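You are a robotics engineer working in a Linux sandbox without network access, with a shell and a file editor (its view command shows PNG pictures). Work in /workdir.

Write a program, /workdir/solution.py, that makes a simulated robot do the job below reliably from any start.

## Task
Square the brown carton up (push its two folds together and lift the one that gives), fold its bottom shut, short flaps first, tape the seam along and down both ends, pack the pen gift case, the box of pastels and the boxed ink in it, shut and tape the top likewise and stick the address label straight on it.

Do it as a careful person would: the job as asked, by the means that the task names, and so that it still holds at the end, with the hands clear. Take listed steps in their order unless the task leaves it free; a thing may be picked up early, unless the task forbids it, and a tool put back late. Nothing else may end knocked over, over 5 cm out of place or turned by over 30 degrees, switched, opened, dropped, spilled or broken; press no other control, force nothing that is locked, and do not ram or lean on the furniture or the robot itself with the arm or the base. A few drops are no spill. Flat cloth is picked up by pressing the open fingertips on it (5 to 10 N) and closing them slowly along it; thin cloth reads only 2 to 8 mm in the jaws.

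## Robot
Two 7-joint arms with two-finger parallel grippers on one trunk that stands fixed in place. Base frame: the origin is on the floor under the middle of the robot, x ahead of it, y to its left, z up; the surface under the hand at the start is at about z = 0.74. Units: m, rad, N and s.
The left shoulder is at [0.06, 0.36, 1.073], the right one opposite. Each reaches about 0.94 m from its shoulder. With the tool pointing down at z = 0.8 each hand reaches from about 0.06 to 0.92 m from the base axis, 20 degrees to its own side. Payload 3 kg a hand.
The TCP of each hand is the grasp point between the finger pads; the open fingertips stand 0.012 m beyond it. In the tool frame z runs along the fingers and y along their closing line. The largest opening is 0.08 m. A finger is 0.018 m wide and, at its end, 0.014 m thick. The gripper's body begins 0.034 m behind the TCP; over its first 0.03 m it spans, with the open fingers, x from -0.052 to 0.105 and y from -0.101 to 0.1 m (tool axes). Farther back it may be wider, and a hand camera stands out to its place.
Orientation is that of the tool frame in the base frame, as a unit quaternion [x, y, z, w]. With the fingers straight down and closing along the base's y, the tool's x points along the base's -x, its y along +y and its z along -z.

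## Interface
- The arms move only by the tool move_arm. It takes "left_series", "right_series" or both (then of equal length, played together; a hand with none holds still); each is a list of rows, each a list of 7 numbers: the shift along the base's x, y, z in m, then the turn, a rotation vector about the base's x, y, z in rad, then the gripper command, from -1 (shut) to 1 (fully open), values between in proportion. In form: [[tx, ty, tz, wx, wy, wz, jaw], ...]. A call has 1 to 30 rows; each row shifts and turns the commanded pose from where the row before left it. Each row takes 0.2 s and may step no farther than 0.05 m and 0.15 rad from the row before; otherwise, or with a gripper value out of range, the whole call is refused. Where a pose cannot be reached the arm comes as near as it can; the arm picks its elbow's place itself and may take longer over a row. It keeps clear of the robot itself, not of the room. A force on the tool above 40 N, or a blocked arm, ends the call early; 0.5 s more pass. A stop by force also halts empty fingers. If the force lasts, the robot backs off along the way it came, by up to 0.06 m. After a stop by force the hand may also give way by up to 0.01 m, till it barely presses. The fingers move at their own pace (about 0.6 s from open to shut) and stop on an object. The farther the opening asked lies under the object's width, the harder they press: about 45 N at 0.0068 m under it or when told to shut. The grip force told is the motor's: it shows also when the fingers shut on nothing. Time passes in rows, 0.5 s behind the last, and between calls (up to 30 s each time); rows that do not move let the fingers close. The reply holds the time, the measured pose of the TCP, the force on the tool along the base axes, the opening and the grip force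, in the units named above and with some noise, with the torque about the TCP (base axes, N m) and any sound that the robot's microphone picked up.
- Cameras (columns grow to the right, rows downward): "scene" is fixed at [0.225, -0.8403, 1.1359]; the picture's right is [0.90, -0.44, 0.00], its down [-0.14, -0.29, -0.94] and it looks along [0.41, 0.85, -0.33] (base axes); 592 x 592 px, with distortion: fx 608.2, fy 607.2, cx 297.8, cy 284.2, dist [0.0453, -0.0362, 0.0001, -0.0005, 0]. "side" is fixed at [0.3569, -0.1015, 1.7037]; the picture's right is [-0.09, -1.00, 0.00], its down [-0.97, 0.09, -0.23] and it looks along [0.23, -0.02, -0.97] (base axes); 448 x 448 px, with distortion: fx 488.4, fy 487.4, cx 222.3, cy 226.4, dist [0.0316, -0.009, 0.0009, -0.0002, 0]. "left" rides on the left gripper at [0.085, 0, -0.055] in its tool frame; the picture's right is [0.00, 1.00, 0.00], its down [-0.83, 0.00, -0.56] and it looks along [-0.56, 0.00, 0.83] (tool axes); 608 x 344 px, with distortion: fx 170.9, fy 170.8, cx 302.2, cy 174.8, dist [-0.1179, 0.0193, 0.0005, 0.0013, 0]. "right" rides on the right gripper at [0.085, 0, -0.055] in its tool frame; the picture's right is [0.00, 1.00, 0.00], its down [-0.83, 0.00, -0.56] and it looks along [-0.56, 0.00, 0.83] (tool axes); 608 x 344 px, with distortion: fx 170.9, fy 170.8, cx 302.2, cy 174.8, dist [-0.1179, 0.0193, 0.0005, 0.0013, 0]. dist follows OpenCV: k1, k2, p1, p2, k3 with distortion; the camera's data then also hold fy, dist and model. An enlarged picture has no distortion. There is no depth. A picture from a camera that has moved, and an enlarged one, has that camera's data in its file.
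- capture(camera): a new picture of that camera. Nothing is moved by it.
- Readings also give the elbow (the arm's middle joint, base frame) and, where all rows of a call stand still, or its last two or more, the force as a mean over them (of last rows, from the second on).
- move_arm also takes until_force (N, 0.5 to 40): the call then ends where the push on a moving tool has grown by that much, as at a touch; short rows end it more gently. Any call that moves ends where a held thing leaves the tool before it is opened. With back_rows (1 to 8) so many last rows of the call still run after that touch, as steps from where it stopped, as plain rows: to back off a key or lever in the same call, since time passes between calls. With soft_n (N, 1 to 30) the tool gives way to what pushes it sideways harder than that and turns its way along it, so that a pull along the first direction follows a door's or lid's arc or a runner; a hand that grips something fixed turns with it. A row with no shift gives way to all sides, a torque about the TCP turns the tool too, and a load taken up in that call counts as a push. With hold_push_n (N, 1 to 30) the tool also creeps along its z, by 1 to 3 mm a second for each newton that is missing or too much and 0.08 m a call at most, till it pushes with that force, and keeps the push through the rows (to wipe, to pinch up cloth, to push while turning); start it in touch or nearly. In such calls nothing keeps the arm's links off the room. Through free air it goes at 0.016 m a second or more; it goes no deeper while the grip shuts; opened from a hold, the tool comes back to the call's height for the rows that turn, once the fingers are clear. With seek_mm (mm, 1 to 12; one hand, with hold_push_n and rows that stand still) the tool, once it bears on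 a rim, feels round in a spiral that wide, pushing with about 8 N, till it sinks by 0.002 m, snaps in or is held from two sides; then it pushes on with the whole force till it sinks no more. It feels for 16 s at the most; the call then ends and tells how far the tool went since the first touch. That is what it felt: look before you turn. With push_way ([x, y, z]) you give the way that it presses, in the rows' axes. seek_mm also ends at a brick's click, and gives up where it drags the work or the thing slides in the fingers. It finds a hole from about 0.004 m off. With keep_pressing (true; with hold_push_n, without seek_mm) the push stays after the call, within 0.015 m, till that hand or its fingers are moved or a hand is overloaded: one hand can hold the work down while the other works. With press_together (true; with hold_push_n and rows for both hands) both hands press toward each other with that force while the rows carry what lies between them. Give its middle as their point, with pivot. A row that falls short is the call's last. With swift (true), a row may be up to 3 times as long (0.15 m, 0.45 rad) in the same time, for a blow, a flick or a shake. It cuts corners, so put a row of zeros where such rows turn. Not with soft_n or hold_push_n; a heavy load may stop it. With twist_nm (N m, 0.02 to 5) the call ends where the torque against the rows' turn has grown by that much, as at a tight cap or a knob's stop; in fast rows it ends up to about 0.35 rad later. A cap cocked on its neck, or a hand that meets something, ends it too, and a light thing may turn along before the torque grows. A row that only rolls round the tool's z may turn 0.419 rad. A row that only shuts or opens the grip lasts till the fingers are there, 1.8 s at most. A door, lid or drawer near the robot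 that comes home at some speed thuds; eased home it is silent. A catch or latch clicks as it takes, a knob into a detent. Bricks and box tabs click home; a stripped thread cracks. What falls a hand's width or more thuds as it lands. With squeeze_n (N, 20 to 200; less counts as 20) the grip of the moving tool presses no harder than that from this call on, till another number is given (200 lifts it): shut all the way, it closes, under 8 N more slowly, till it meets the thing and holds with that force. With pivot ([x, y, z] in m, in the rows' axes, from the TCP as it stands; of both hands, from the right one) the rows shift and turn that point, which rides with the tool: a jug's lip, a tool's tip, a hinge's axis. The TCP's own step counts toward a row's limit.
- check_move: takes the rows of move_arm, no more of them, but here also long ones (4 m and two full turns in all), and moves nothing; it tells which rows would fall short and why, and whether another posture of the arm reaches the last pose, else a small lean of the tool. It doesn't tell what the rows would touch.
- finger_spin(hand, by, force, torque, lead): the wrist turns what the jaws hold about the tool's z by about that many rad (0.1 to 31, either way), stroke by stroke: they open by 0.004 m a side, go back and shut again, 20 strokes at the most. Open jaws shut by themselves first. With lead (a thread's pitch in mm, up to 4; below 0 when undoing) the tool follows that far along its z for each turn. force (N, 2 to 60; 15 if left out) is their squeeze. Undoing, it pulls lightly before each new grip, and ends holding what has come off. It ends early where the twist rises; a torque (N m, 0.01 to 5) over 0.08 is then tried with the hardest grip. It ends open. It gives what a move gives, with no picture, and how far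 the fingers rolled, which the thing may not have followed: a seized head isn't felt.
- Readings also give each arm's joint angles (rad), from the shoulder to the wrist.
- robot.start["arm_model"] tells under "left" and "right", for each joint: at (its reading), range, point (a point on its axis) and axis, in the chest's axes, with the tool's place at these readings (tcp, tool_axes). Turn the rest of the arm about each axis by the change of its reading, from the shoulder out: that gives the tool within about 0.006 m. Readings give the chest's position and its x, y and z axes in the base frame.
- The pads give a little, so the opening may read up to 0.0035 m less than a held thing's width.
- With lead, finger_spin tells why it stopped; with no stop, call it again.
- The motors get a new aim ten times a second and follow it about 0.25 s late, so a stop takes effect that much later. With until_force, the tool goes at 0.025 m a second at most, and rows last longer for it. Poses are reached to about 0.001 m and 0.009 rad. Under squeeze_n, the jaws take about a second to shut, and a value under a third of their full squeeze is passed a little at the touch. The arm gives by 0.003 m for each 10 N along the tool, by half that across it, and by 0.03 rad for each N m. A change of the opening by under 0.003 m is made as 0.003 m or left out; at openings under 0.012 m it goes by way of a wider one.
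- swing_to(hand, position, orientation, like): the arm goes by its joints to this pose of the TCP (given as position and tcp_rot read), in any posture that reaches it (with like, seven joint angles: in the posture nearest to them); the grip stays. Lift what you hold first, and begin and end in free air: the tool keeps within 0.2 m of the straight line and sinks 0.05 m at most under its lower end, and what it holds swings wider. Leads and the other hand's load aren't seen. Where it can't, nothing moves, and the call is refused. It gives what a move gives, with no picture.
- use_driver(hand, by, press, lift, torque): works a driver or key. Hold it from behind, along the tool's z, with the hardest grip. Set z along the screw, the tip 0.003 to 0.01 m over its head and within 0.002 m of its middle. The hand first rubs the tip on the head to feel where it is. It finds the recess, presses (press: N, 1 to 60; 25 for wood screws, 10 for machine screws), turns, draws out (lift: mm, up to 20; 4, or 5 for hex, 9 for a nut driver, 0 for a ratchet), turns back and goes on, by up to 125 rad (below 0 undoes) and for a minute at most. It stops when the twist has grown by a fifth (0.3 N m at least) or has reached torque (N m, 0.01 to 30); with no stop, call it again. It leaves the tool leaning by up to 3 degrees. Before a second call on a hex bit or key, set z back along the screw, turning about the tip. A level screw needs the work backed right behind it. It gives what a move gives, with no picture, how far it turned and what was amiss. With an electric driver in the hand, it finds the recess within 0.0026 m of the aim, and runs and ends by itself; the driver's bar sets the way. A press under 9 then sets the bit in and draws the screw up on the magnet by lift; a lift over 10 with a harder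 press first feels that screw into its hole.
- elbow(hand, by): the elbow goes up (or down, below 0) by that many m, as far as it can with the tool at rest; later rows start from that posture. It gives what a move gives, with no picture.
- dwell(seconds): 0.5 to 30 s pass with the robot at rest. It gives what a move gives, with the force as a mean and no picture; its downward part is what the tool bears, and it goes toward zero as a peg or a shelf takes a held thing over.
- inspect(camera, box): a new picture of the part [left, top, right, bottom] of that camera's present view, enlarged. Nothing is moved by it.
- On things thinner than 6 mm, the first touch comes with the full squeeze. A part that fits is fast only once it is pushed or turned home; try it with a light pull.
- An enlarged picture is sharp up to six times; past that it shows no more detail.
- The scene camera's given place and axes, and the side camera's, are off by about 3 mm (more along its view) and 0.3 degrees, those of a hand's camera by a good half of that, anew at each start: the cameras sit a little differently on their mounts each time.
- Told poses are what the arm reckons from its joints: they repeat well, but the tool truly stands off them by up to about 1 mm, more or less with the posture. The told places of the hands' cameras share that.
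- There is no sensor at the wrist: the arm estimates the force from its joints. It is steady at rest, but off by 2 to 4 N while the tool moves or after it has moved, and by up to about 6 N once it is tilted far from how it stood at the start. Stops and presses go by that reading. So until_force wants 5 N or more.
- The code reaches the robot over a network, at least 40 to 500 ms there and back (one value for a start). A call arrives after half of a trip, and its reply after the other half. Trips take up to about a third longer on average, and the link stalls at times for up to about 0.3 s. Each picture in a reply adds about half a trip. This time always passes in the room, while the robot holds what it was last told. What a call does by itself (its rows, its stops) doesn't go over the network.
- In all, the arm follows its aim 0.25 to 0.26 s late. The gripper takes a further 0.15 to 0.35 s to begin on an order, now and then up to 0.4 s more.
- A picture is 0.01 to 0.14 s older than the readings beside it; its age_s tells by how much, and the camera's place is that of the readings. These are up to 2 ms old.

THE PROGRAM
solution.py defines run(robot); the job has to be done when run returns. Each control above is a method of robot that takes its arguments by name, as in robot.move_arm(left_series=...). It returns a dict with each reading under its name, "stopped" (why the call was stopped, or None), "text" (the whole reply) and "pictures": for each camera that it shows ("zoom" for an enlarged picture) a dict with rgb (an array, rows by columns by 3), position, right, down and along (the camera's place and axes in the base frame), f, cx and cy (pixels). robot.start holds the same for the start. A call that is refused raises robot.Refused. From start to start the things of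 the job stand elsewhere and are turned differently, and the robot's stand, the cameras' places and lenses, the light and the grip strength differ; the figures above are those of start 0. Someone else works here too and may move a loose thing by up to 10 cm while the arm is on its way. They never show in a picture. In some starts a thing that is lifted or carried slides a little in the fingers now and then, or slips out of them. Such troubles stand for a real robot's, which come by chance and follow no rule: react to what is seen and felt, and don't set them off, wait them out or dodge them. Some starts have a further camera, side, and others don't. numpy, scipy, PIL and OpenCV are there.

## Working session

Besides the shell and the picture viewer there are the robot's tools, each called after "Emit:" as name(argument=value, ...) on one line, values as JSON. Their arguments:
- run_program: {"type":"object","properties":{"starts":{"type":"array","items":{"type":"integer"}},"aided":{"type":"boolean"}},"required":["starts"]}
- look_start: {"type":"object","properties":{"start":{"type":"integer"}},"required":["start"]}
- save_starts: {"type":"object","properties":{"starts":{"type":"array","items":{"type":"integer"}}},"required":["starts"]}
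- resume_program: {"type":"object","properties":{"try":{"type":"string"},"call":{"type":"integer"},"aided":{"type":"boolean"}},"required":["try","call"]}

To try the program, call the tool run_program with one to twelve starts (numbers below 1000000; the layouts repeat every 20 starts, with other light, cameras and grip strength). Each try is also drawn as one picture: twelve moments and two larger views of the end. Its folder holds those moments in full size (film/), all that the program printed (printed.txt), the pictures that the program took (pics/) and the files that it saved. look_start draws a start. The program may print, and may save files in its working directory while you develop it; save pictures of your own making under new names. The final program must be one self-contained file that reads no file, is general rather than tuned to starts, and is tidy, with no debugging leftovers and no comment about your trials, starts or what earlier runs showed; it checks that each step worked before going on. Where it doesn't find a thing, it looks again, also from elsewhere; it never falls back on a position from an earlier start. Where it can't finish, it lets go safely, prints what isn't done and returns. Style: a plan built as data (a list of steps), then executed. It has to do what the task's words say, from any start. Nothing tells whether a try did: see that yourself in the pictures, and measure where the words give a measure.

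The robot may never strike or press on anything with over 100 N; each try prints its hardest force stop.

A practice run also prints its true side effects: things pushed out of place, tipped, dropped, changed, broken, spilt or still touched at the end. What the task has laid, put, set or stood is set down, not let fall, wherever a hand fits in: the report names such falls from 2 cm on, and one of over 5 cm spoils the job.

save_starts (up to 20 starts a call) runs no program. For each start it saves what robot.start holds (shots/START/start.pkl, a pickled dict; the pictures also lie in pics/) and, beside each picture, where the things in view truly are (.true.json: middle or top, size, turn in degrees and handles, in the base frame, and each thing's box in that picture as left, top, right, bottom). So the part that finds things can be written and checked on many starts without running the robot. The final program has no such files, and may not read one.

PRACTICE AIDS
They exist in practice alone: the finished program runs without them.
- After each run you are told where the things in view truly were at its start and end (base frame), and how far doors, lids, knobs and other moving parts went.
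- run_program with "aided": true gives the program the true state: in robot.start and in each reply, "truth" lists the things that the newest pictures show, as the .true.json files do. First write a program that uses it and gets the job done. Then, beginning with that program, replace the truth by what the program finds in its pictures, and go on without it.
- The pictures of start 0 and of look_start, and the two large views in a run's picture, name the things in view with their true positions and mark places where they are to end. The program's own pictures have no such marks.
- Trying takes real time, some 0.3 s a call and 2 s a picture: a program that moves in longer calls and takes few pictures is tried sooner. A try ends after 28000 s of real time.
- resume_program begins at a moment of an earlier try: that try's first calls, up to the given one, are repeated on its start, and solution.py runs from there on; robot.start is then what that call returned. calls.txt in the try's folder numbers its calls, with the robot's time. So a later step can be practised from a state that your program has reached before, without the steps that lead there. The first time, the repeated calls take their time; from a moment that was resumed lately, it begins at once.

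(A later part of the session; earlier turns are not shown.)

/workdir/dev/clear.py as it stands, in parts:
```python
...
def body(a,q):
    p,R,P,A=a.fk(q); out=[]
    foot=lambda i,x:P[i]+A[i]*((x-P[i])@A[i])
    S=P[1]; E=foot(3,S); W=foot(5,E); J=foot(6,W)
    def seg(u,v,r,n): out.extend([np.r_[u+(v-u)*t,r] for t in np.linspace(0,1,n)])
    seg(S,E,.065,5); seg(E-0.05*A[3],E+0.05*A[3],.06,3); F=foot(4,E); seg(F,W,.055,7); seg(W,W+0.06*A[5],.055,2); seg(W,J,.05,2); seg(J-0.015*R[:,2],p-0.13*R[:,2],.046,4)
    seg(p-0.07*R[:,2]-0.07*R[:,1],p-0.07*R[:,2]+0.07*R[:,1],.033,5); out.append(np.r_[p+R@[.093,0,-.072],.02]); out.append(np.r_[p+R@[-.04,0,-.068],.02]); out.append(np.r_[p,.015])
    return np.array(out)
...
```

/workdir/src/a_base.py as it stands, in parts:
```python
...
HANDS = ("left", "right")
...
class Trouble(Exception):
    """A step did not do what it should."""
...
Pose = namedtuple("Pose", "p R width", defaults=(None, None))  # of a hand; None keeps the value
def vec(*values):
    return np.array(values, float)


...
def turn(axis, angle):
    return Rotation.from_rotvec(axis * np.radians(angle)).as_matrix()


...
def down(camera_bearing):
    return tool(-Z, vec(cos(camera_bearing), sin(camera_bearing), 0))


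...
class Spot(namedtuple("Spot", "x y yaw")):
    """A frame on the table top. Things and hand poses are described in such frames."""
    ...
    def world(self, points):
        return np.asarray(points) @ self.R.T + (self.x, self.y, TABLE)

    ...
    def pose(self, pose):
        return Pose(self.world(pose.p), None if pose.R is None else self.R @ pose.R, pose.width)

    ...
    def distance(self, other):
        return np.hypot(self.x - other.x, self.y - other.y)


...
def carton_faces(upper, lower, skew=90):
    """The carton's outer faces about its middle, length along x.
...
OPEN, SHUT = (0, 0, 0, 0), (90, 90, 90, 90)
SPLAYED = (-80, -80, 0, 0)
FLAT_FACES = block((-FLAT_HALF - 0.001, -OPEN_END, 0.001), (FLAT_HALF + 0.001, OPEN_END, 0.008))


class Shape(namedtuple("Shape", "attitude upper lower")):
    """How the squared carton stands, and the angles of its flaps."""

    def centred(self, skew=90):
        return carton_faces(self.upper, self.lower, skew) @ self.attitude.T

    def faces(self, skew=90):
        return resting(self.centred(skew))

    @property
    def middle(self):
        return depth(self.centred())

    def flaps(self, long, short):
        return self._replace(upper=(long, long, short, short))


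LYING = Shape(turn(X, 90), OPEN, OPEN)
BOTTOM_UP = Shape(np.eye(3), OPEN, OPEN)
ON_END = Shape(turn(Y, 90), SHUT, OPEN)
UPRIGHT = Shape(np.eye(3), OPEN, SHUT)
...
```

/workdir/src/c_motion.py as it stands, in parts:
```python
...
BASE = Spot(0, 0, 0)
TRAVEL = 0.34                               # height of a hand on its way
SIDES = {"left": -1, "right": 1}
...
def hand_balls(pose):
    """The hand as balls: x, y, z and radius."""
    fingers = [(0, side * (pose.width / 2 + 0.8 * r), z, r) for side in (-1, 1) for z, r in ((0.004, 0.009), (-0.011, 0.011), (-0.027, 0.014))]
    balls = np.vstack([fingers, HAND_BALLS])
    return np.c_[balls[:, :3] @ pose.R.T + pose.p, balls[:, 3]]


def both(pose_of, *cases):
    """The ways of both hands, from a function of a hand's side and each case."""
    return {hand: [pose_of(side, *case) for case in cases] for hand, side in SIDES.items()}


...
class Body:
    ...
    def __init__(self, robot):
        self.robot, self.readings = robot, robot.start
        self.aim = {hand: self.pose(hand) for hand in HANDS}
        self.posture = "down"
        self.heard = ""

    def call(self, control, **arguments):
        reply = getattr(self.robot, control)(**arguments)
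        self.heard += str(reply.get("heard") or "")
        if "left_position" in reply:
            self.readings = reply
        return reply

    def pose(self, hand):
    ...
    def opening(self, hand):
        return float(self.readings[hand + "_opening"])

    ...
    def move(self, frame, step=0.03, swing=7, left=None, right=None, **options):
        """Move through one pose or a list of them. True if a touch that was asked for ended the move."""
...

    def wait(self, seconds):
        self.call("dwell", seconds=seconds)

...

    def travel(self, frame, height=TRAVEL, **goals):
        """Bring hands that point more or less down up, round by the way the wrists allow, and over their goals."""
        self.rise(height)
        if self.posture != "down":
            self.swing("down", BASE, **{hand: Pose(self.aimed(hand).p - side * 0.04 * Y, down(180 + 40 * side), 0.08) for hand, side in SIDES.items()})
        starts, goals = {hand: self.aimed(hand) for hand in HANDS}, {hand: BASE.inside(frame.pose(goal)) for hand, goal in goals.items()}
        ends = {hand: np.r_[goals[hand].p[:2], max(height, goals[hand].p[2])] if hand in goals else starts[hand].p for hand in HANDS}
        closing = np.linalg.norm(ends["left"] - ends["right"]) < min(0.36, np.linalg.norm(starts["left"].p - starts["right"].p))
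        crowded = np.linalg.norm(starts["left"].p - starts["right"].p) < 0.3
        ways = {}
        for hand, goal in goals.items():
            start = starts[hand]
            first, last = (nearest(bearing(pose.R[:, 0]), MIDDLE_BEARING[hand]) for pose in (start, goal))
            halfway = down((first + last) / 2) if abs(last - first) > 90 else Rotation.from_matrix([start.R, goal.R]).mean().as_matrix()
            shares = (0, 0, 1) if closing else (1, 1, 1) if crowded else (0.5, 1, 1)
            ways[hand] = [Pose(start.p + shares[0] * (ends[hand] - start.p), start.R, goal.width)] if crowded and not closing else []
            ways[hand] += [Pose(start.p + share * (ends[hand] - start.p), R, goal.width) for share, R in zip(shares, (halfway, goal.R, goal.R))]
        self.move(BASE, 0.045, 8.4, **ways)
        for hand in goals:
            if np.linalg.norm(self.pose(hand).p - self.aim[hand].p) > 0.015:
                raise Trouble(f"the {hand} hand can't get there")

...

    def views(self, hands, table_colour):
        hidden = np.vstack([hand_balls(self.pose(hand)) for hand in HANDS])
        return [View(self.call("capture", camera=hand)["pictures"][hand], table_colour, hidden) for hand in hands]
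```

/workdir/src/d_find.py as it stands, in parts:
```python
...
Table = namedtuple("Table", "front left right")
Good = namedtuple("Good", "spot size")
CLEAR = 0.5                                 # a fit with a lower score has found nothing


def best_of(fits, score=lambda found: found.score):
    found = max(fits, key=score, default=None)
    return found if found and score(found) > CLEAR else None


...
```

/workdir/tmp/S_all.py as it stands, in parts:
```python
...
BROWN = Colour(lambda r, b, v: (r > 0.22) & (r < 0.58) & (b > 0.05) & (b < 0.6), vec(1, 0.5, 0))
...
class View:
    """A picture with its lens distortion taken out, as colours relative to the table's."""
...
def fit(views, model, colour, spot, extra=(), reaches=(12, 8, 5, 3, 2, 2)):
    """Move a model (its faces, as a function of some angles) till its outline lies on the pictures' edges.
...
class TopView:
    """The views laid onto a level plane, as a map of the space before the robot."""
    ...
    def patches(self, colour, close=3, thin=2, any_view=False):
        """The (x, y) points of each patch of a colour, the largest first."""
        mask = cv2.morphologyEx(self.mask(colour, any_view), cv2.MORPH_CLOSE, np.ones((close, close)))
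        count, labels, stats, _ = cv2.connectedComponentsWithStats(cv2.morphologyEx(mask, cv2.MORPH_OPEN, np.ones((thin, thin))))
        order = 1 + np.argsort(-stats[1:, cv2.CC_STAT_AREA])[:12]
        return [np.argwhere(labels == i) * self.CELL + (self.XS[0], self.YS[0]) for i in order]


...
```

```bash
cd /workdir && for n in 056 057; do echo "== $n"; tail -n +4 runs/${n}_start15/solution.py | cut -c1-220; cut -c1-170 runs/${n}_start15/log.txt | tail -24; done; grep -h "as much as" runs/085_start15/*.txt | head -3 | cut -c1-300
```

```text
== 056
def run(b):
    M,u,v=upframe(b); top=shortp(M,u,v,-15,up=0.1)
    swing(b,'left',(V(.5,.05,1.05),DOWN),QDL); swing(b,'right',top['right'],QDR)
    pinchturn(b,M,u,v,(0.48,-0.22),205)
    M,u,v=frameT(b); b.snap('turned',at=M,size=0.5)
    shorts(b,M,u,v)
    M,u,v=frameT(b); b.snap('shorts',at=M,size=0.5)
   got [ 0.54 -0.01  0.07  2.13  0.    1.02  0.61] None
swing right [-0.18 -0.48 -0.18  2.57 -0.09  1.05 -0.3 ] 0.000 0.47
   got [-0.18 -0.48 -0.17  2.57 -0.09  1.04 -0.3 ] None
[124] on |R 460,-427,959 e0,0,0 0d F-1,2,-1
[129] grip |R 460,-427,959 e0,0,0 0d F0,2,-1 o3.4/22
   carton : [0.386, -0.32, 0.859] yaw -89.0 tilt 90 | LW=90 RW=90
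[136] turn |R 383,-265,960 e0,0,0 0d F0,0,-2 o3.4/22
   carton : [0.441, -0.141, 0.86] yaw -146.0 tilt 90 | LW=82 RW=82
[137]  |R 383,-265,959 e0,0,0 0d F0,0,-2 o3.4/21
[139] grip |R 383,-265,959 e0,0,0 0d F0,0,-1
[141]  |R 383,-266,1039 e-1,0,1 0d F0,1,-2
   carton : [0.442, -0.141, 0.859] yaw -146.0 tilt 90 | LW=82 RW=82
   box M[ 0.472 -0.206  0.859] a[-0.83 -0.55  0.  ] b[ 0.55 -0.83 -0.  ] th81.7 2e-06
   bearing 213.4
[145] over |L 602,-78,1044 e0,0,0 0d F1,2,-2 |R 304,-275,1044 e0,0,0 0d F-1,2,-1
[146] beside |L 599,-81,965 e-1,-1,-1 0d F-2,1,-1 |R 306,-274,965 e0,-1,0 0d F0,0,-1
   q [ 0.55  0.56  0.17  1.56 -0.1   1.03 -0.25] [-0.28 -1.03  0.76  3.03  0.73  1.11  0.79]
[151] to135 |L 550,-113,889 e-3,-3,1 1d F-3,-2,0 |R 354,-242,890 e1,1,1 1d F3,3,1
[154] more |L 562,-106,878 e-2,-2,2 1d F-1,-2,1 |R 344,-248,877 e1,0,1 1d F2,2,2
   carton : [0.433, -0.146, 0.859] yaw -147.0 tilt 90 | LBF=158 LW=89 RBF=157 RW=89
[158] back |L 589,-86,1048 e0,0,0 0d F-2,2,-1 |R 317,-267,1049 e0,-1,1 0d F0,1,-2
   carton : [0.433, -0.146, 0.859] yaw -146.0 tilt 90 | LBF=86 LW=89 RBF=86 RW=89
   box M[ 0.471 -0.206  0.859] a[-0.83 -0.56  0.  ] b[ 0.56 -0.83  0.  ] th88.6 1e-06
   bearing 213.9
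== 057
def run(b):
    b.cam('left'); M,u,v=frameT(b)
    b.go(left=(V(.5,.1,1.08),DOWN))
    pinchlong(b,M,u,v,(0.47,-0.27),260)
    M,u,v=frameT(b,260)
    pinchlong(b,M,u,v,(0.5,-0.2),205)
    M,u,v=frameT(b)
    longs(b,M,u,v)
    M,u,v=frameT(b); b.snap('longs',at=M,size=0.5)
   box M[ 0.471 -0.267  0.859] a[-0.18 -0.98 -0.  ] b[ 0.98 -0.18 -0.  ] th87.4 3e-06
   bearing 259.9
[183] on |R 542,-280,960 e1,0,1 0d F0,0,-1
[188] grip |R 542,-280,960 e1,0,1 0d F0,0,-2 o3.4/21
[193] turn |R 531,-264,960 e0,0,1 0d F-1,-1,-2 o3.4/22
   box M[ 0.5   -0.199  0.859] a[-0.91 -0.42 -0.  ] b[ 0.42 -0.91  0.  ] th87.9 2e-06
   carton : [0.472, -0.133, 0.859] yaw -155.0 tilt 90 | LBF=86 LW=88 RBF=86 RW=88
[196] grip |R 531,-264,960 e0,1,1 0d F-1,-1,-2
[197]  |R 531,-265,1040 e0,0,1 0d F-1,1,-2
   carton : [0.472, -0.133, 0.859] yaw -155.0 tilt 90 | LBF=86 LW=88 RBF=86 RW=88
   box M[ 0.5   -0.2    0.859] a[-0.91 -0.42 -0.  ] b[ 0.42 -0.91  0.  ] th88.0 2e-06
   bearing 204.7
[202] over |L 533,-76,1044 e1,1,0 0d F-1,0,-1 |R 470,-322,1043 e1,0,1 0d F-1,0,-2
   q [ 0.53  0.18  0.21  2.02  0.16  0.63 -0.53] [-0.17 -0.26  0.1   2.42  0.43  1.23 -2.27]
[203]  |L 495,-93,1003 e0,1,0 0d F-1,0,-2 |R 506,-305,1004 e1,1,1 0d F-1,1,-2
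[204] beside |L 495,-93,964 e-1,1,0 0d F-1,-1,-2 |R 505,-305,963 e1,1,1 0d F0,1,-2
   q [ 0.57  0.26  0.23  2.15  0.14  0.42 -0.47] [-0.14 -0.03  0.13  2.4   0.47  1.03 -2.3 ]
[210] to90 |L 523,-153,923 e0,0,5 0d F0,0,7 |R 479,-245,923 e2,1,5 1d F2,0,6
   carton : [0.473, -0.134, 0.859] yaw -156.0 tilt 90 | BBF=90 FBF=90 LBF=90 LW=88 RBF=90 RW=88
   q [ 0.67  0.49  0.17  1.91  0.08  0.42 -0.4 ] [-0.06 -0.01  0.2   2.5   0.56  0.86 -2.26]
[223] off |L 556,-80,1048 e1,1,0 0d F0,1,-3 |R 445,-317,1048 e1,0,1 0d F-1,1,-1
   carton : [0.473, -0.133, 0.859] yaw -156.0 tilt 90 | BBF=53 FBF=53 LBF=88 LW=88 RBF=88 RW=88
   box M[ 0.5   -0.2    0.859] a[-0.92 -0.4  -0.  ] b[ 0.4  -0.92  0.  ] th88.1 2e-06
   bearing 203.8
[769] touch |L 471,-226,855 e0,0,0 0d F-1,2,5 |R 693,-148,956 e0,0,0 0d F1,2,-7 o22.1/42 STOP row 5 (left hand): F changed by as much as was a
[781] down |L 471,-226,853 e0,0,0 0d F0,1,1 |R 651,-160,1022 e0,0,0 0d F2,2,-4 o22.1/42 STOP row 8 (right hand): F changed by as much as was  heard:rip
```

```bash
cd /workdir && for n in 060 061; do echo "== $n"; tail -n +4 runs/${n}_start15/solution.py | cut -c1-200; cut -c1-150 runs/${n}_start15/log.txt | tail -22; done; grep -rh "as was a" runs/08*/printed.txt runs/08*/calls.txt | head -2
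```

```text
== 060
def run(b):
    M=V(0.5,-0.2,0.859); u,v=dirs(203.8); T=u; top=M[2]+0.0496; G=ingun(0,-1,0.06,0)
    P=lambda a,z,psi,s=0:gunpose(V(M[0],M[1],top)+a*T+z*Z+s*v,T,psi,G)
    H=lambda *a,**k:holdT(M,u,v,*a,**k)
    getgun(b,G,P(-0.10,-0.08,-10,0.2)); joints(b)
    b.go(left=[H(40,0.04,up=0.05),H(40,0.04,up=0.01)],tag='above')
    b.go(left=[H(a,0.04) for a in np.arange(45,91,5)]+[H(90,0.04,up=-0.008)],v=0.005,tag='hold')
    hold=dict(left=(None,))
    b.go(right=[P(-0.145,-0.055,-15,0.12),P(-0.145,-0.055,-15),P(-0.135,-0.055,-15)],v=0.015,**hold,tag='pre'); joints(b)
    b.snap('pre',at=M,size=0.6); b.cam('left'); b.carton(); b.p(b.truth.get('blue tape gun'))
[232]  |R 450,-549,1020 e0,1,0 0d F-1,0,-2
gun [ 0.516 -0.621  0.769] 2.0 0
[235] gun |R 576,-618,810 e0,1,1 1d F-1,-1,-1
[237]  |R 576,-618,770 e0,1,1 1d F-2,0,0
[240] grip |R 575,-618,769 e-1,1,0 0d F-2,1,0 o22.1/42
[242]  |R 576,-618,789 e0,1,0 0d F-2,0,-6 o22.1/42
[244] lifted |R 575,-618,868 e-1,1,-1 0d F-1,0,-6 o22.1/42
[250] upright |R 733,-316,999 e-1,0,1 0d F1,2,-6 o22.1/42
   q [ 0.48 -0.12  0.06  2.18  0.01  1.07  0.53] [-0.42  1.2   0.4   0.83  0.94  2.05  1.29]
[253] above |L 462,-216,969 e0,0,-1 0d F0,2,-1
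[257] hold |L 463,-218,922 e1,-1,9 0d F-1,2,15
[261] pre |L 463,-218,922 e1,-1,9 0d F-1,2,15 |R 697,-112,1017 e-1,0,0 0d F0,2,-7 o22.1/42
   q [ 0.87  0.63  0.14  1.57 -0.28  0.94  1.56] [-0.27  0.92  0.48  1.33  1.05  1.68  1.26]
   carton : [0.473, -0.134, 0.859] yaw -156.0 tilt 90 | BBF=90 FBF=90 LBF=90 LW=88 RBF=90 RW=88
{'name': 'blue tape gun', 'centre': [0.705, -0.109, 0.981], 'size': [0.307, 0.125, 0.058], 'yaw': -154.0, 'tilt': 89, 'foot_top_z': [0.816, 1.146], 'h
== 061
def run(b):
    M=V(0.5,-0.2,0.859); u,v=dirs(203.8); T=u; top=M[2]+0.0496; G=ingun(0,-1,0.06,0)
    P=lambda a,z,psi,s=0:gunpose(V(M[0],M[1],top)+a*T+z*Z+s*v,T,psi,G)
    H=lambda *a,**k:holdT(M,u,v,*a,**k)
    hold=dict(left=(None,))
    if b.last['right_opening']<0.015: raise Abort
    b.go(left=H(90,0.04,up=-0.011),tag='more')
    b.go(right=P(-0.10,-0.055,-15),v=0.002,until_force=5,tag='touch',**hold)
    a=(b.cmd['right'][0]-P(0,-0.055,-15)[0])@T; b.p('a',a); a+=0.006
    b.go(right=P(a,-0.055,-15),v=0.003,tag='press',**hold)
    b.go(right=P(a,-0.03,-15),v=0.005,tag='up',**hold); b.cam('left'); b.carton()
    b.go(right=P(a,-0.005,-15),v=0.005,tag='up',**hold)
    b.go(right=[P(a,0.008,-15),P(a+0.003,0.017,-13),P(-0.095,0.02,-8)],v=0.004,w=0.05,tag='corner',**hold)
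    b.go(right=P(-0.095,0.0,-8),v=0.002,until_force=6,tag='down',**hold)
    z=(b.cmd['right'][0]-P(-0.095,0,-8)[0])@Z; b.p('z',z); z-=0.002
    b.go(right=P(-0.085,z,-2),v=0.004,w=0.04,tag='top',**hold); b.snap('top',at=M,size=0.4); b.carton()
    b.go(left=[H(90,0.04,up=0.03),(H(90,0.04,up=0.08)[0]-0.15*v,)],right=(None,),v=0.02,tag='left off'); b.cam('left'); b.carton()
    b.go(right=[P(-0.04,z,3),P(0.0,z,6)],v=0.008,w=0.04,tag='seam'); b.cam('left'); b.carton()
    b.go(right=[P(0.05,z,12),P(0.095,z,20)],v=0.008,w=0.04,tag='seam'); joints(b); b.snap('seam',at=M,size=0.4); b.carton()
    b.go(right=P(0.097,z,35),v=0.008,w=0.05,tag='lean'); b.go(right=P(0.1,z,50),v=0.008,w=0.05,tag='lean'); joints(b); b.snap('lean',at=M,size=0.6); b.carton()
[267] touch |L 464,-219,925 e0,0,0 0d F-2,1,7 |R 678,-121,1017 e0,0,0 0d F1,3,-7 o22.1/42 STOP row 13 (right hand): F changed by as much as was
a -0.1128284589545101
[269] press |L 462,-221,925 e-2,-2,0 0d F-5,-1,7 |R 674,-123,1018 e2,1,1 1d F6,4,-6 o22.1/42
[271] up |L 462,-221,925 e-2,-2,0 0d F-5,-1,6 |R 674,-122,1043 e1,1,1 1d F8,3,-8 o22.2/42 heard:rip
   carton : [0.471, -0.137, 0.859] yaw -155.0 tilt 90 | BBF=87 BTF=3 FBF=87 LBF=90 LW=88 RBF=90 RW=88
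[273] up |L 462,-221,925 e-2,-2,0 0d F-5,-1,6 |R 674,-123,1068 e1,1,1 1d F7,4,-7 o22.2/42 heard:rip
[277] corner |L 462,-220,925 e-1,-1,0 0d F-3,-1,6 |R 643,-137,1100 e0,0,-1 1d F1,1,-7 o22.1/42
[280] down |L 462,-220,923 e0,0,0 0d F-2,0,1 |R 643,-137,1089 e0,0,0 0d F0,2,-7 o22.1/42 STOP row 9 (right hand): F changed by as much as was  heard:r
z 0.00809142043078137
[282] top |L 462,-220,923 e0,0,0 0d F-1,0,-1 |R 617,-148,1095 e0,1,2 0d F3,4,4 o22.1/42
   carton : [0.471, -0.136, 0.859] yaw -155.0 tilt 90 | BBF=90 BTF=2 FBF=90 LBF=90 LW=88 RBF=90 RW=88
[286] left off |L 401,-79,1000 e0,1,-1 0d F0,1,-2 |R 617,-148,1094 e0,1,2 0d F3,3,4 o22.1/42
   carton : [0.471, -0.136, 0.859] yaw -155.0 tilt 90 | BBF=90 BTF=2 FBF=90 LBF=90 RBF=90 RW=88
[290] seam |R 517,-194,1098 e0,-1,2 1d F1,4,2 o22.1/42 heard:rip, rip, rip
   carton : [0.471, -0.136, 0.859] yaw -155.0 tilt 90 | BBF=90 BTF=2 FBF=90 LBF=90 RBF=90 RW=88
[295] seam |R 389,-250,1096 e0,-1,1 0d F2,2,-2 o22.1/42 heard:rip, rip, rip
   q [ 0.78  0.09  0.16  2.16 -0.19  0.87  1.48] [-0.68 -0.09  0.41  2.47  1.04  2.04  0.25]
   carton : [0.471, -0.136, 0.859] yaw -155.0 tilt 90 | BBF=90 FBF=90 LBF=90 LW=88 RBF=90 RW=88
[298] lean |R 345,-270,1082 e0,-1,0 0d F1,4,-4 o21.9/42
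[301] lean |R 305,-287,1058 e1,-1,0 0d F1,3,-3 o21.9/42
   q [ 0.78  0.09  0.16  2.16 -0.19  0.87  1.48] [-0.72 -0.18  0.29  2.67  0.85  2.06 -0.45]
   carton : [0.471, -0.136, 0.859] yaw -155.0 tilt 90 | BBF=90 BTF=2 FBF=90 LBF=90 RBF=90 RW=88
```

```bash
cd /workdir && for n in 079 080 083; do echo "== $n"; tail -n +4 runs/${n}_start15/solution.py | cut -c1-200; grep -E "carton|name" runs/${n}_start15/log.txt | cut -c1-170 | tail -9; done; grep -h "splay" runs/07[5-9]_start15/solution.py
```

```text
== 079
def run(b):
    b.go(left=(V(0.5,0.05,1.0),DOWN,0.08)); movegood(b,'boxed ink',(0.36,0.10))
    pack(b,'box of pastels',0.036,0.004,25,0.045,-0.017,-170,0.809,130)
    pack(b,'boxed ink',0,-0.006,0,-0.003,-0.016,0,0.7705+0.046,180)
   carton : [0.483, -0.147, 0.79] yaw 20.0 tilt 90 | BBF=90 BTF=-79 FBF=90 FTF=-83 LBF=90 LW=88 RBF=90 RW=88
{'name': 'box of pastels', 'centre': [0.477, -0.202, 0.758], 'size': [0.092, 0.052, 0.024], 'yaw': -150.0, 'tilt': 4, 'foot_top_z': [0.743, 0.773]}
   carton : [0.483, -0.146, 0.79] yaw 20.0 tilt 90 | BBF=90 BTF=-79 FBF=90 FTF=-80 LBF=90 LW=88 RW=88
{'name': 'boxed ink', 'centre': [0.36, 0.1, 0.981], 'size': [0.048, 0.048, 0.052], 'yaw': 168.0, 'tilt': 0, 'foot_top_z': [0.954, 1.007]}
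{'name': 'boxed ink', 'centre': [0.506, -0.197, 0.98], 'size': [0.048, 0.048, 0.052], 'yaw': -160.0, 'tilt': 0, 'foot_top_z': [0.954, 1.006]}
{'name': 'boxed ink', 'centre': [0.507, -0.197, 0.799], 'size': [0.048, 0.048, 0.052], 'yaw': -160.0, 'tilt': 0, 'foot_top_z': [0.773, 0.825]}
   carton : [0.483, -0.146, 0.79] yaw 20.0 tilt 90 | BBF=90 FBF=90 FTF=-80 LBF=90 LTF=-2 LW=88 RBF=90 RW=88
{'name': 'boxed ink', 'centre': [0.507, -0.196, 0.798], 'size': [0.048, 0.048, 0.052], 'yaw': -160.0, 'tilt': 4, 'foot_top_z': [0.77, 0.826]}
   carton : [0.483, -0.146, 0.79] yaw 20.0 tilt 90 | BBF=90 BTF=-79 FBF=90 FTF=-80 LW=88 RBF=90 RW=88
== 080
def run(b):
    b.cam('left'); M,u,v=frameT(b); M[2]=0.79
    b.go(left=shortq(M,u,v,-15,up=0.12)['left'])
    shorts2(b,M,u,v,146,12,dv=-0.01,lean=8); M,u,v=frameT(b); M[2]=0.79
    longs2(b,M,u,v); b.snap('end',at=M,size=0.5)
   carton : [0.483, -0.145, 0.79] yaw 20.0 tilt 90 | BBF=90 FBF=90 FTF=-80 LBF=90 LTF=145 LW=88 RBF=90 RTF=144 RW=88
   carton : [0.483, -0.145, 0.79] yaw 20.0 tilt 90 | BTF=-79 FBF=90 FTF=-80 LBF=90 LTF=88 LW=88 RBF=90 RTF=87 RW=88
   carton : [0.483, -0.145, 0.79] yaw 20.0 tilt 90 | BTF=-79 FBF=90 FTF=-80 LBF=90 LTF=88 LW=88 RBF=90 RTF=87 RW=88
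   carton : [0.483, -0.145, 0.79] yaw 20.0 tilt 90 | BTF=-79 FBF=90 FTF=-80 LBF=90 LTF=88 LW=88 RBF=90 RTF=87 RW=88
   carton : [0.483, -0.145, 0.79] yaw 20.0 tilt 90 | BTF=-79 FTF=-80 LBF=90 LTF=88 LW=88 RBF=90 RTF=87 RW=88
== 083
    c,s=np.cos(rad(phi)),np.sin(rad(phi)); o={}
    lam=np.interp(phi,[-80,-45,-15],[42,42,22]); r=np.interp(phi,[-80,-50,0,90],[0.058,0.056,0.056,0.046])
    for h,sg in(('left',-1),('right',1)):
        P=M+sg*du*u+sg*(0.0716-r*s+0.0076*c+out)*v+(0.048+r*c+0.0076*s+up)*Z
        o[h]=at(P,rv(u,-sg*lam)@tool(-Z,sg*v),(-0.003,0,0.0055),0.08)
    return o
@guard
def run(b):
    b.cam('left'); M,u,v=frameT(b); M[2]=0.79
    b.go(right=(M+0.2*v+0.25*Z,tool(-Z,-v)),left=(M-0.14*v+0.25*Z,tool(-Z,-v)))
    b.go(right=(M+0.2*v+0.25*Z,tool(-Z,u)))
    P=lambda *a,**k:scoop3(M,u,v,*a,**k)
    b.go(**P(-95,up=0.14,out=0.03),tag='over'); joints(b)
    b.go(**P(-95,out=0.03),v=0.015,tag='beside'); joints(b); b.go(**P(-95),v=0.006,tag='under'); b.snap('under',at=M,size=0.6); b.carton()
    for a0 in (-90,-70,-50,-30):
        b.go(**both([P(a) for a in np.arange(a0,a0+16,5)]),v=0.006,w=0.05,tag=f'to{a0+15}'); b.cam('left'); b.carton()
    b.snap('mid',at=M,size=0.6)
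    b.go(**both([P(a) for a in np.arange(-10,91,5)]),v=0.008,w=0.05,tag='to90'); b.cam('left'); b.carton(); joints(b); b.wait(8)
    b.go(**both([P(a) for a in np.arange(80,29,-10)]+[P(20,up=0.06),P(0,up=0.08,du=0.1)]),v=0.015,tag='off'); b.cam('left'); b.carton(); frameT(b)
    b.snap('end',at=M,size=0.5)
   carton : [0.483, -0.145, 0.79] yaw 20.0 tilt 90 | BBF=90 BTF=-78 FBF=90 FTF=-79 LBF=90 LTF=88 LW=88 RBF=90 RTF=87 RW=88
   carton : [0.483, -0.145, 0.79] yaw 20.0 tilt 90 | BBF=90 BTF=-66 FBF=90 FTF=-68 LBF=90 LTF=88 LW=88 RBF=90 RTF=87 RW=88
   carton : [0.483, -0.145, 0.79] yaw 20.0 tilt 90 | BBF=90 BTF=-52 FBF=90 FTF=-52 LBF=90 LTF=88 LW=88 RBF=90 RTF=87 RW=88
   carton : [0.483, -0.145, 0.79] yaw 20.0 tilt 90 | BBF=90 BTF=-35 FBF=90 FTF=-35 LBF=90 LTF=88 LW=88 RBF=90 RTF=87 RW=88
   carton : [0.483, -0.144, 0.79] yaw 20.0 tilt 90 | BBF=90 BTF=-15 FBF=90 FTF=-15 LBF=90 LTF=88 LW=88 RBF=90 RTF=87 RW=88
   carton : [0.484, -0.144, 0.79] yaw 20.0 tilt 90 | BBF=90 BTF=90 FBF=90 FTF=90 LBF=90 LTF=90 LW=88 RBF=90 RTF=90 RW=88
   carton : [0.484, -0.144, 0.79] yaw 20.0 tilt 90 | BBF=90 BTF=36 FBF=90 FTF=35 LBF=90 LTF=88 LW=88 RBF=90 RTF=88 RW=88
    splay(b,M,u,v)
    splay(b,M,u,v,-132)
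```

```bash
cd /workdir && python3 - <<'EOF'
import re
p='src/c_motion.py'; s=open(p).read()
s=s[:s.index("\n    def views(self")]
s=s.replace('''def both(pose_of, *cases):
    """The ways of both hands, from a function of a hand's side and each case."""
''','''def pair(pose_of, *case):
    """The poses of both hands, from a function of a hand's side."""
    return {hand: pose_of(side, *case) for hand, side in SIDES.items()}


def both(pose_of, *cases):
    """The ways of both hands, through each of these cases."""
''')
s=s.replace("def travel(self, frame, height=TRAVEL, **goals):","def travel(self, frame, height=TRAVEL, step=0.045, **goals):").replace("self.move(BASE, 0.045, 8.4, **ways)","self.move(BASE, step, 8.4, **ways)")
s=s.replace('''        self.heard = ""
''','''        self.heard = ""
        self.moves = 0
''').replace('''            self.readings = reply
''','''            self.readings = reply
            self.moves += 1
''')
s=s.replace('''    def wait(self, seconds):''','''    def holds(self, hand):
        return self.aim[hand].width == 0 and self.opening(hand) > 0.012

    def lower(self, frame, step=0.008, **poses):
        """Go to poses that should be free."""
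        if self.move(frame, step, **poses, until_force=10):
            raise Trouble("something is in the fingers' way")

    def wait(self, seconds):''')
open(p,'w').write(s)

p='src/d_find.py'; s=open(p).read()
s+='''

def find_carton(views, shapes, near):
    """The squared carton, in the one of these shapes that fits best, with its skew and its long flaps' angles."""
    def fitted(shape, spot):
        def faces(skew, *long):
            return shape._replace(upper=(*long, *shape.upper[2:])).faces(skew)

        found = fit(views, faces, BROWN, spot, (shape.skew, *shape.upper[:2]))
        return found.score, Carton(found.spot, shape, found.extra[0], found.extra[1:])

    def anywhere():
        for shape in shapes:
            for patch in TopView(views, shape.middle).patches(BROWN, close=7, thin=9)[:1]:
                yield from (fitted(shape, Spot(*patch.mean(0), near.yaw + yaw)) for yaw in range(-75, 91, 15))

    def score(candidate):
        return candidate[0]

    found = best_of((fitted(shape, near) for shape in shapes), score) or best_of(anywhere(), score)
    return found and found[1]


# Where the left hand stands to look: ahead of a spot, to the left of it, how it turns its camera
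# to face the spot and how high. The right hand mirrors that.
WIDE = [(0, 0.25, 0, TRAVEL), (0.16, 0.27, 0, TRAVEL), (-0.06, 0.3, 25, 0.42)]
AROUND = [(-0.06, 0.16, 40, TRAVEL), (0.02, 0.22, 80, TRAVEL), (-0.13, 0.2, 30, 0.4)]
CLOSE = [(-0.1, 0, 0, 0.26), (-0.07, 0.09, 50, 0.26), (0, 0.13, 90, 0.26), (-0.14, 0.04, 10, TRAVEL)]
OPPOSITE = [(-0.05, 0.2, 0, TRAVEL), (0.05, 0.2, 180, TRAVEL)]


class Eyes:
    """The hands' cameras, and what has been learnt about them."""

    def __init__(self, body):
        self.body = body
        self.table_colour = dict.fromkeys(HANDS)
        self.offset = {hand: np.zeros(3) for hand in HANDS}
        self.last = None

    def view(self, hand):
        hidden = np.vstack([hand_balls(self.body.pose(other)) for other in HANDS])
        view = View(self.body.call("capture", camera=hand)["pictures"][hand], self.table_colour[hand], hidden)
        view.position += self.body.pose(hand).R @ self.offset[hand]
        self.table_colour[hand] = view.table_colour
        return view

    def look(self, spot, station, hands=HANDS):
        """The views from a station, taken anew unless the hands are still there."""
        ahead, aside, turned, height = station
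        if not (self.last and self.last[:3] == (self.body.moves, station, hands) and self.last[3].distance(spot) < 0.04):
            self.body.travel(BASE, height, **{hand: Pose(vec(spot.x + ahead, spot.y - SIDES[hand] * aside, height),
                                                         down(180 + SIDES[hand] * turned), 0.08) for hand in hands})
            views = [self.view(hand) for hand in hands]
            self.last = (self.body.moves, station, hands, spot, views)
        return self.last[4]

    def search(self, what, finder, spot, stations, hands=HANDS):
        """Look from one station after another till the finder has its thing."""
        for station in stations:
            found = finder(self.look(spot, station, hands))
            if found:
                return found
        raise Trouble(f"{what} is not to be seen")

    def calibrate(self, flat):
        """A camera's offset shows with opposite signs when it sees the flat carton from opposite sides."""
        first, second = ([fit([view], lambda: FLAT_FACES, BROWN, flat) for view in self.look(flat, station)] for station in OPPOSITE)
        for hand, a, b in zip(HANDS, first, second):
            offset = (a.spot.world([0, 0, 0]) - b.spot.world([0, 0, 0])) / 2
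            if min(a.score, b.score) > CLEAR and np.linalg.norm(offset) < 0.008:
                self.offset[hand] += offset @ self.body.pose(hand).R
'''
s=s.replace('''Good = namedtuple("Good", "spot size")
''','''Good = namedtuple("Good", "spot size")
Carton = namedtuple("Carton", "spot shape skew long")
''')
open(p,'w').write(s)

p='src/a_base.py'; s=open(p).read()
s=s.replace('''class Shape(namedtuple("Shape", "attitude upper lower")):
    """How the squared carton stands, and the angles of its flaps."""

    def centred(self, skew=90):
        return carton_faces(self.upper, self.lower, skew) @ self.attitude.T

    def faces(self, skew=90):
''','''class Shape(namedtuple("Shape", "attitude upper lower skew", defaults=(90,))):
    """How the carton stands (a rotation vector), the angles of its flaps and the angle between its walls."""

    def centred(self, skew=90):
        return carton_faces(self.upper, self.lower, skew) @ Rotation.from_rotvec(self.attitude, degrees=True).as_matrix().T

    def faces(self, skew=90):
''')
s=s.replace("Shape(turn(X, 90), OPEN, OPEN)","Shape((90, 0, 0), OPEN, OPEN)").replace("Shape(np.eye(3), ","Shape((0, 0, 0), ").replace("Shape(turn(Y, 90), ","Shape((0, 90, 0), ")
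s=s.replace("SPLAYED = (-80, -80, 0, 0)\n","SPLAYED, FOLDED, AJAR = -80, 87, 45         # flaps bent out, short ones bent in, long ones bent in\n")
open(p,'w').write(s)
EOF
grep -n "SPLAYED" src/*.py; python3 -c "import scipy; print(scipy.__version__)"
```

```text
src/a_base.py:159:SPLAYED, FOLDED, AJAR = -80, 87, 45         # flaps bent out, short ones bent in, long ones bent in
src/f_room.py:93:                 faces + [UPRIGHT._replace(upper=SPLAYED).faces()], [gun_at(shape, *place) for shape in shapes for place in taping])
1.16.1
```

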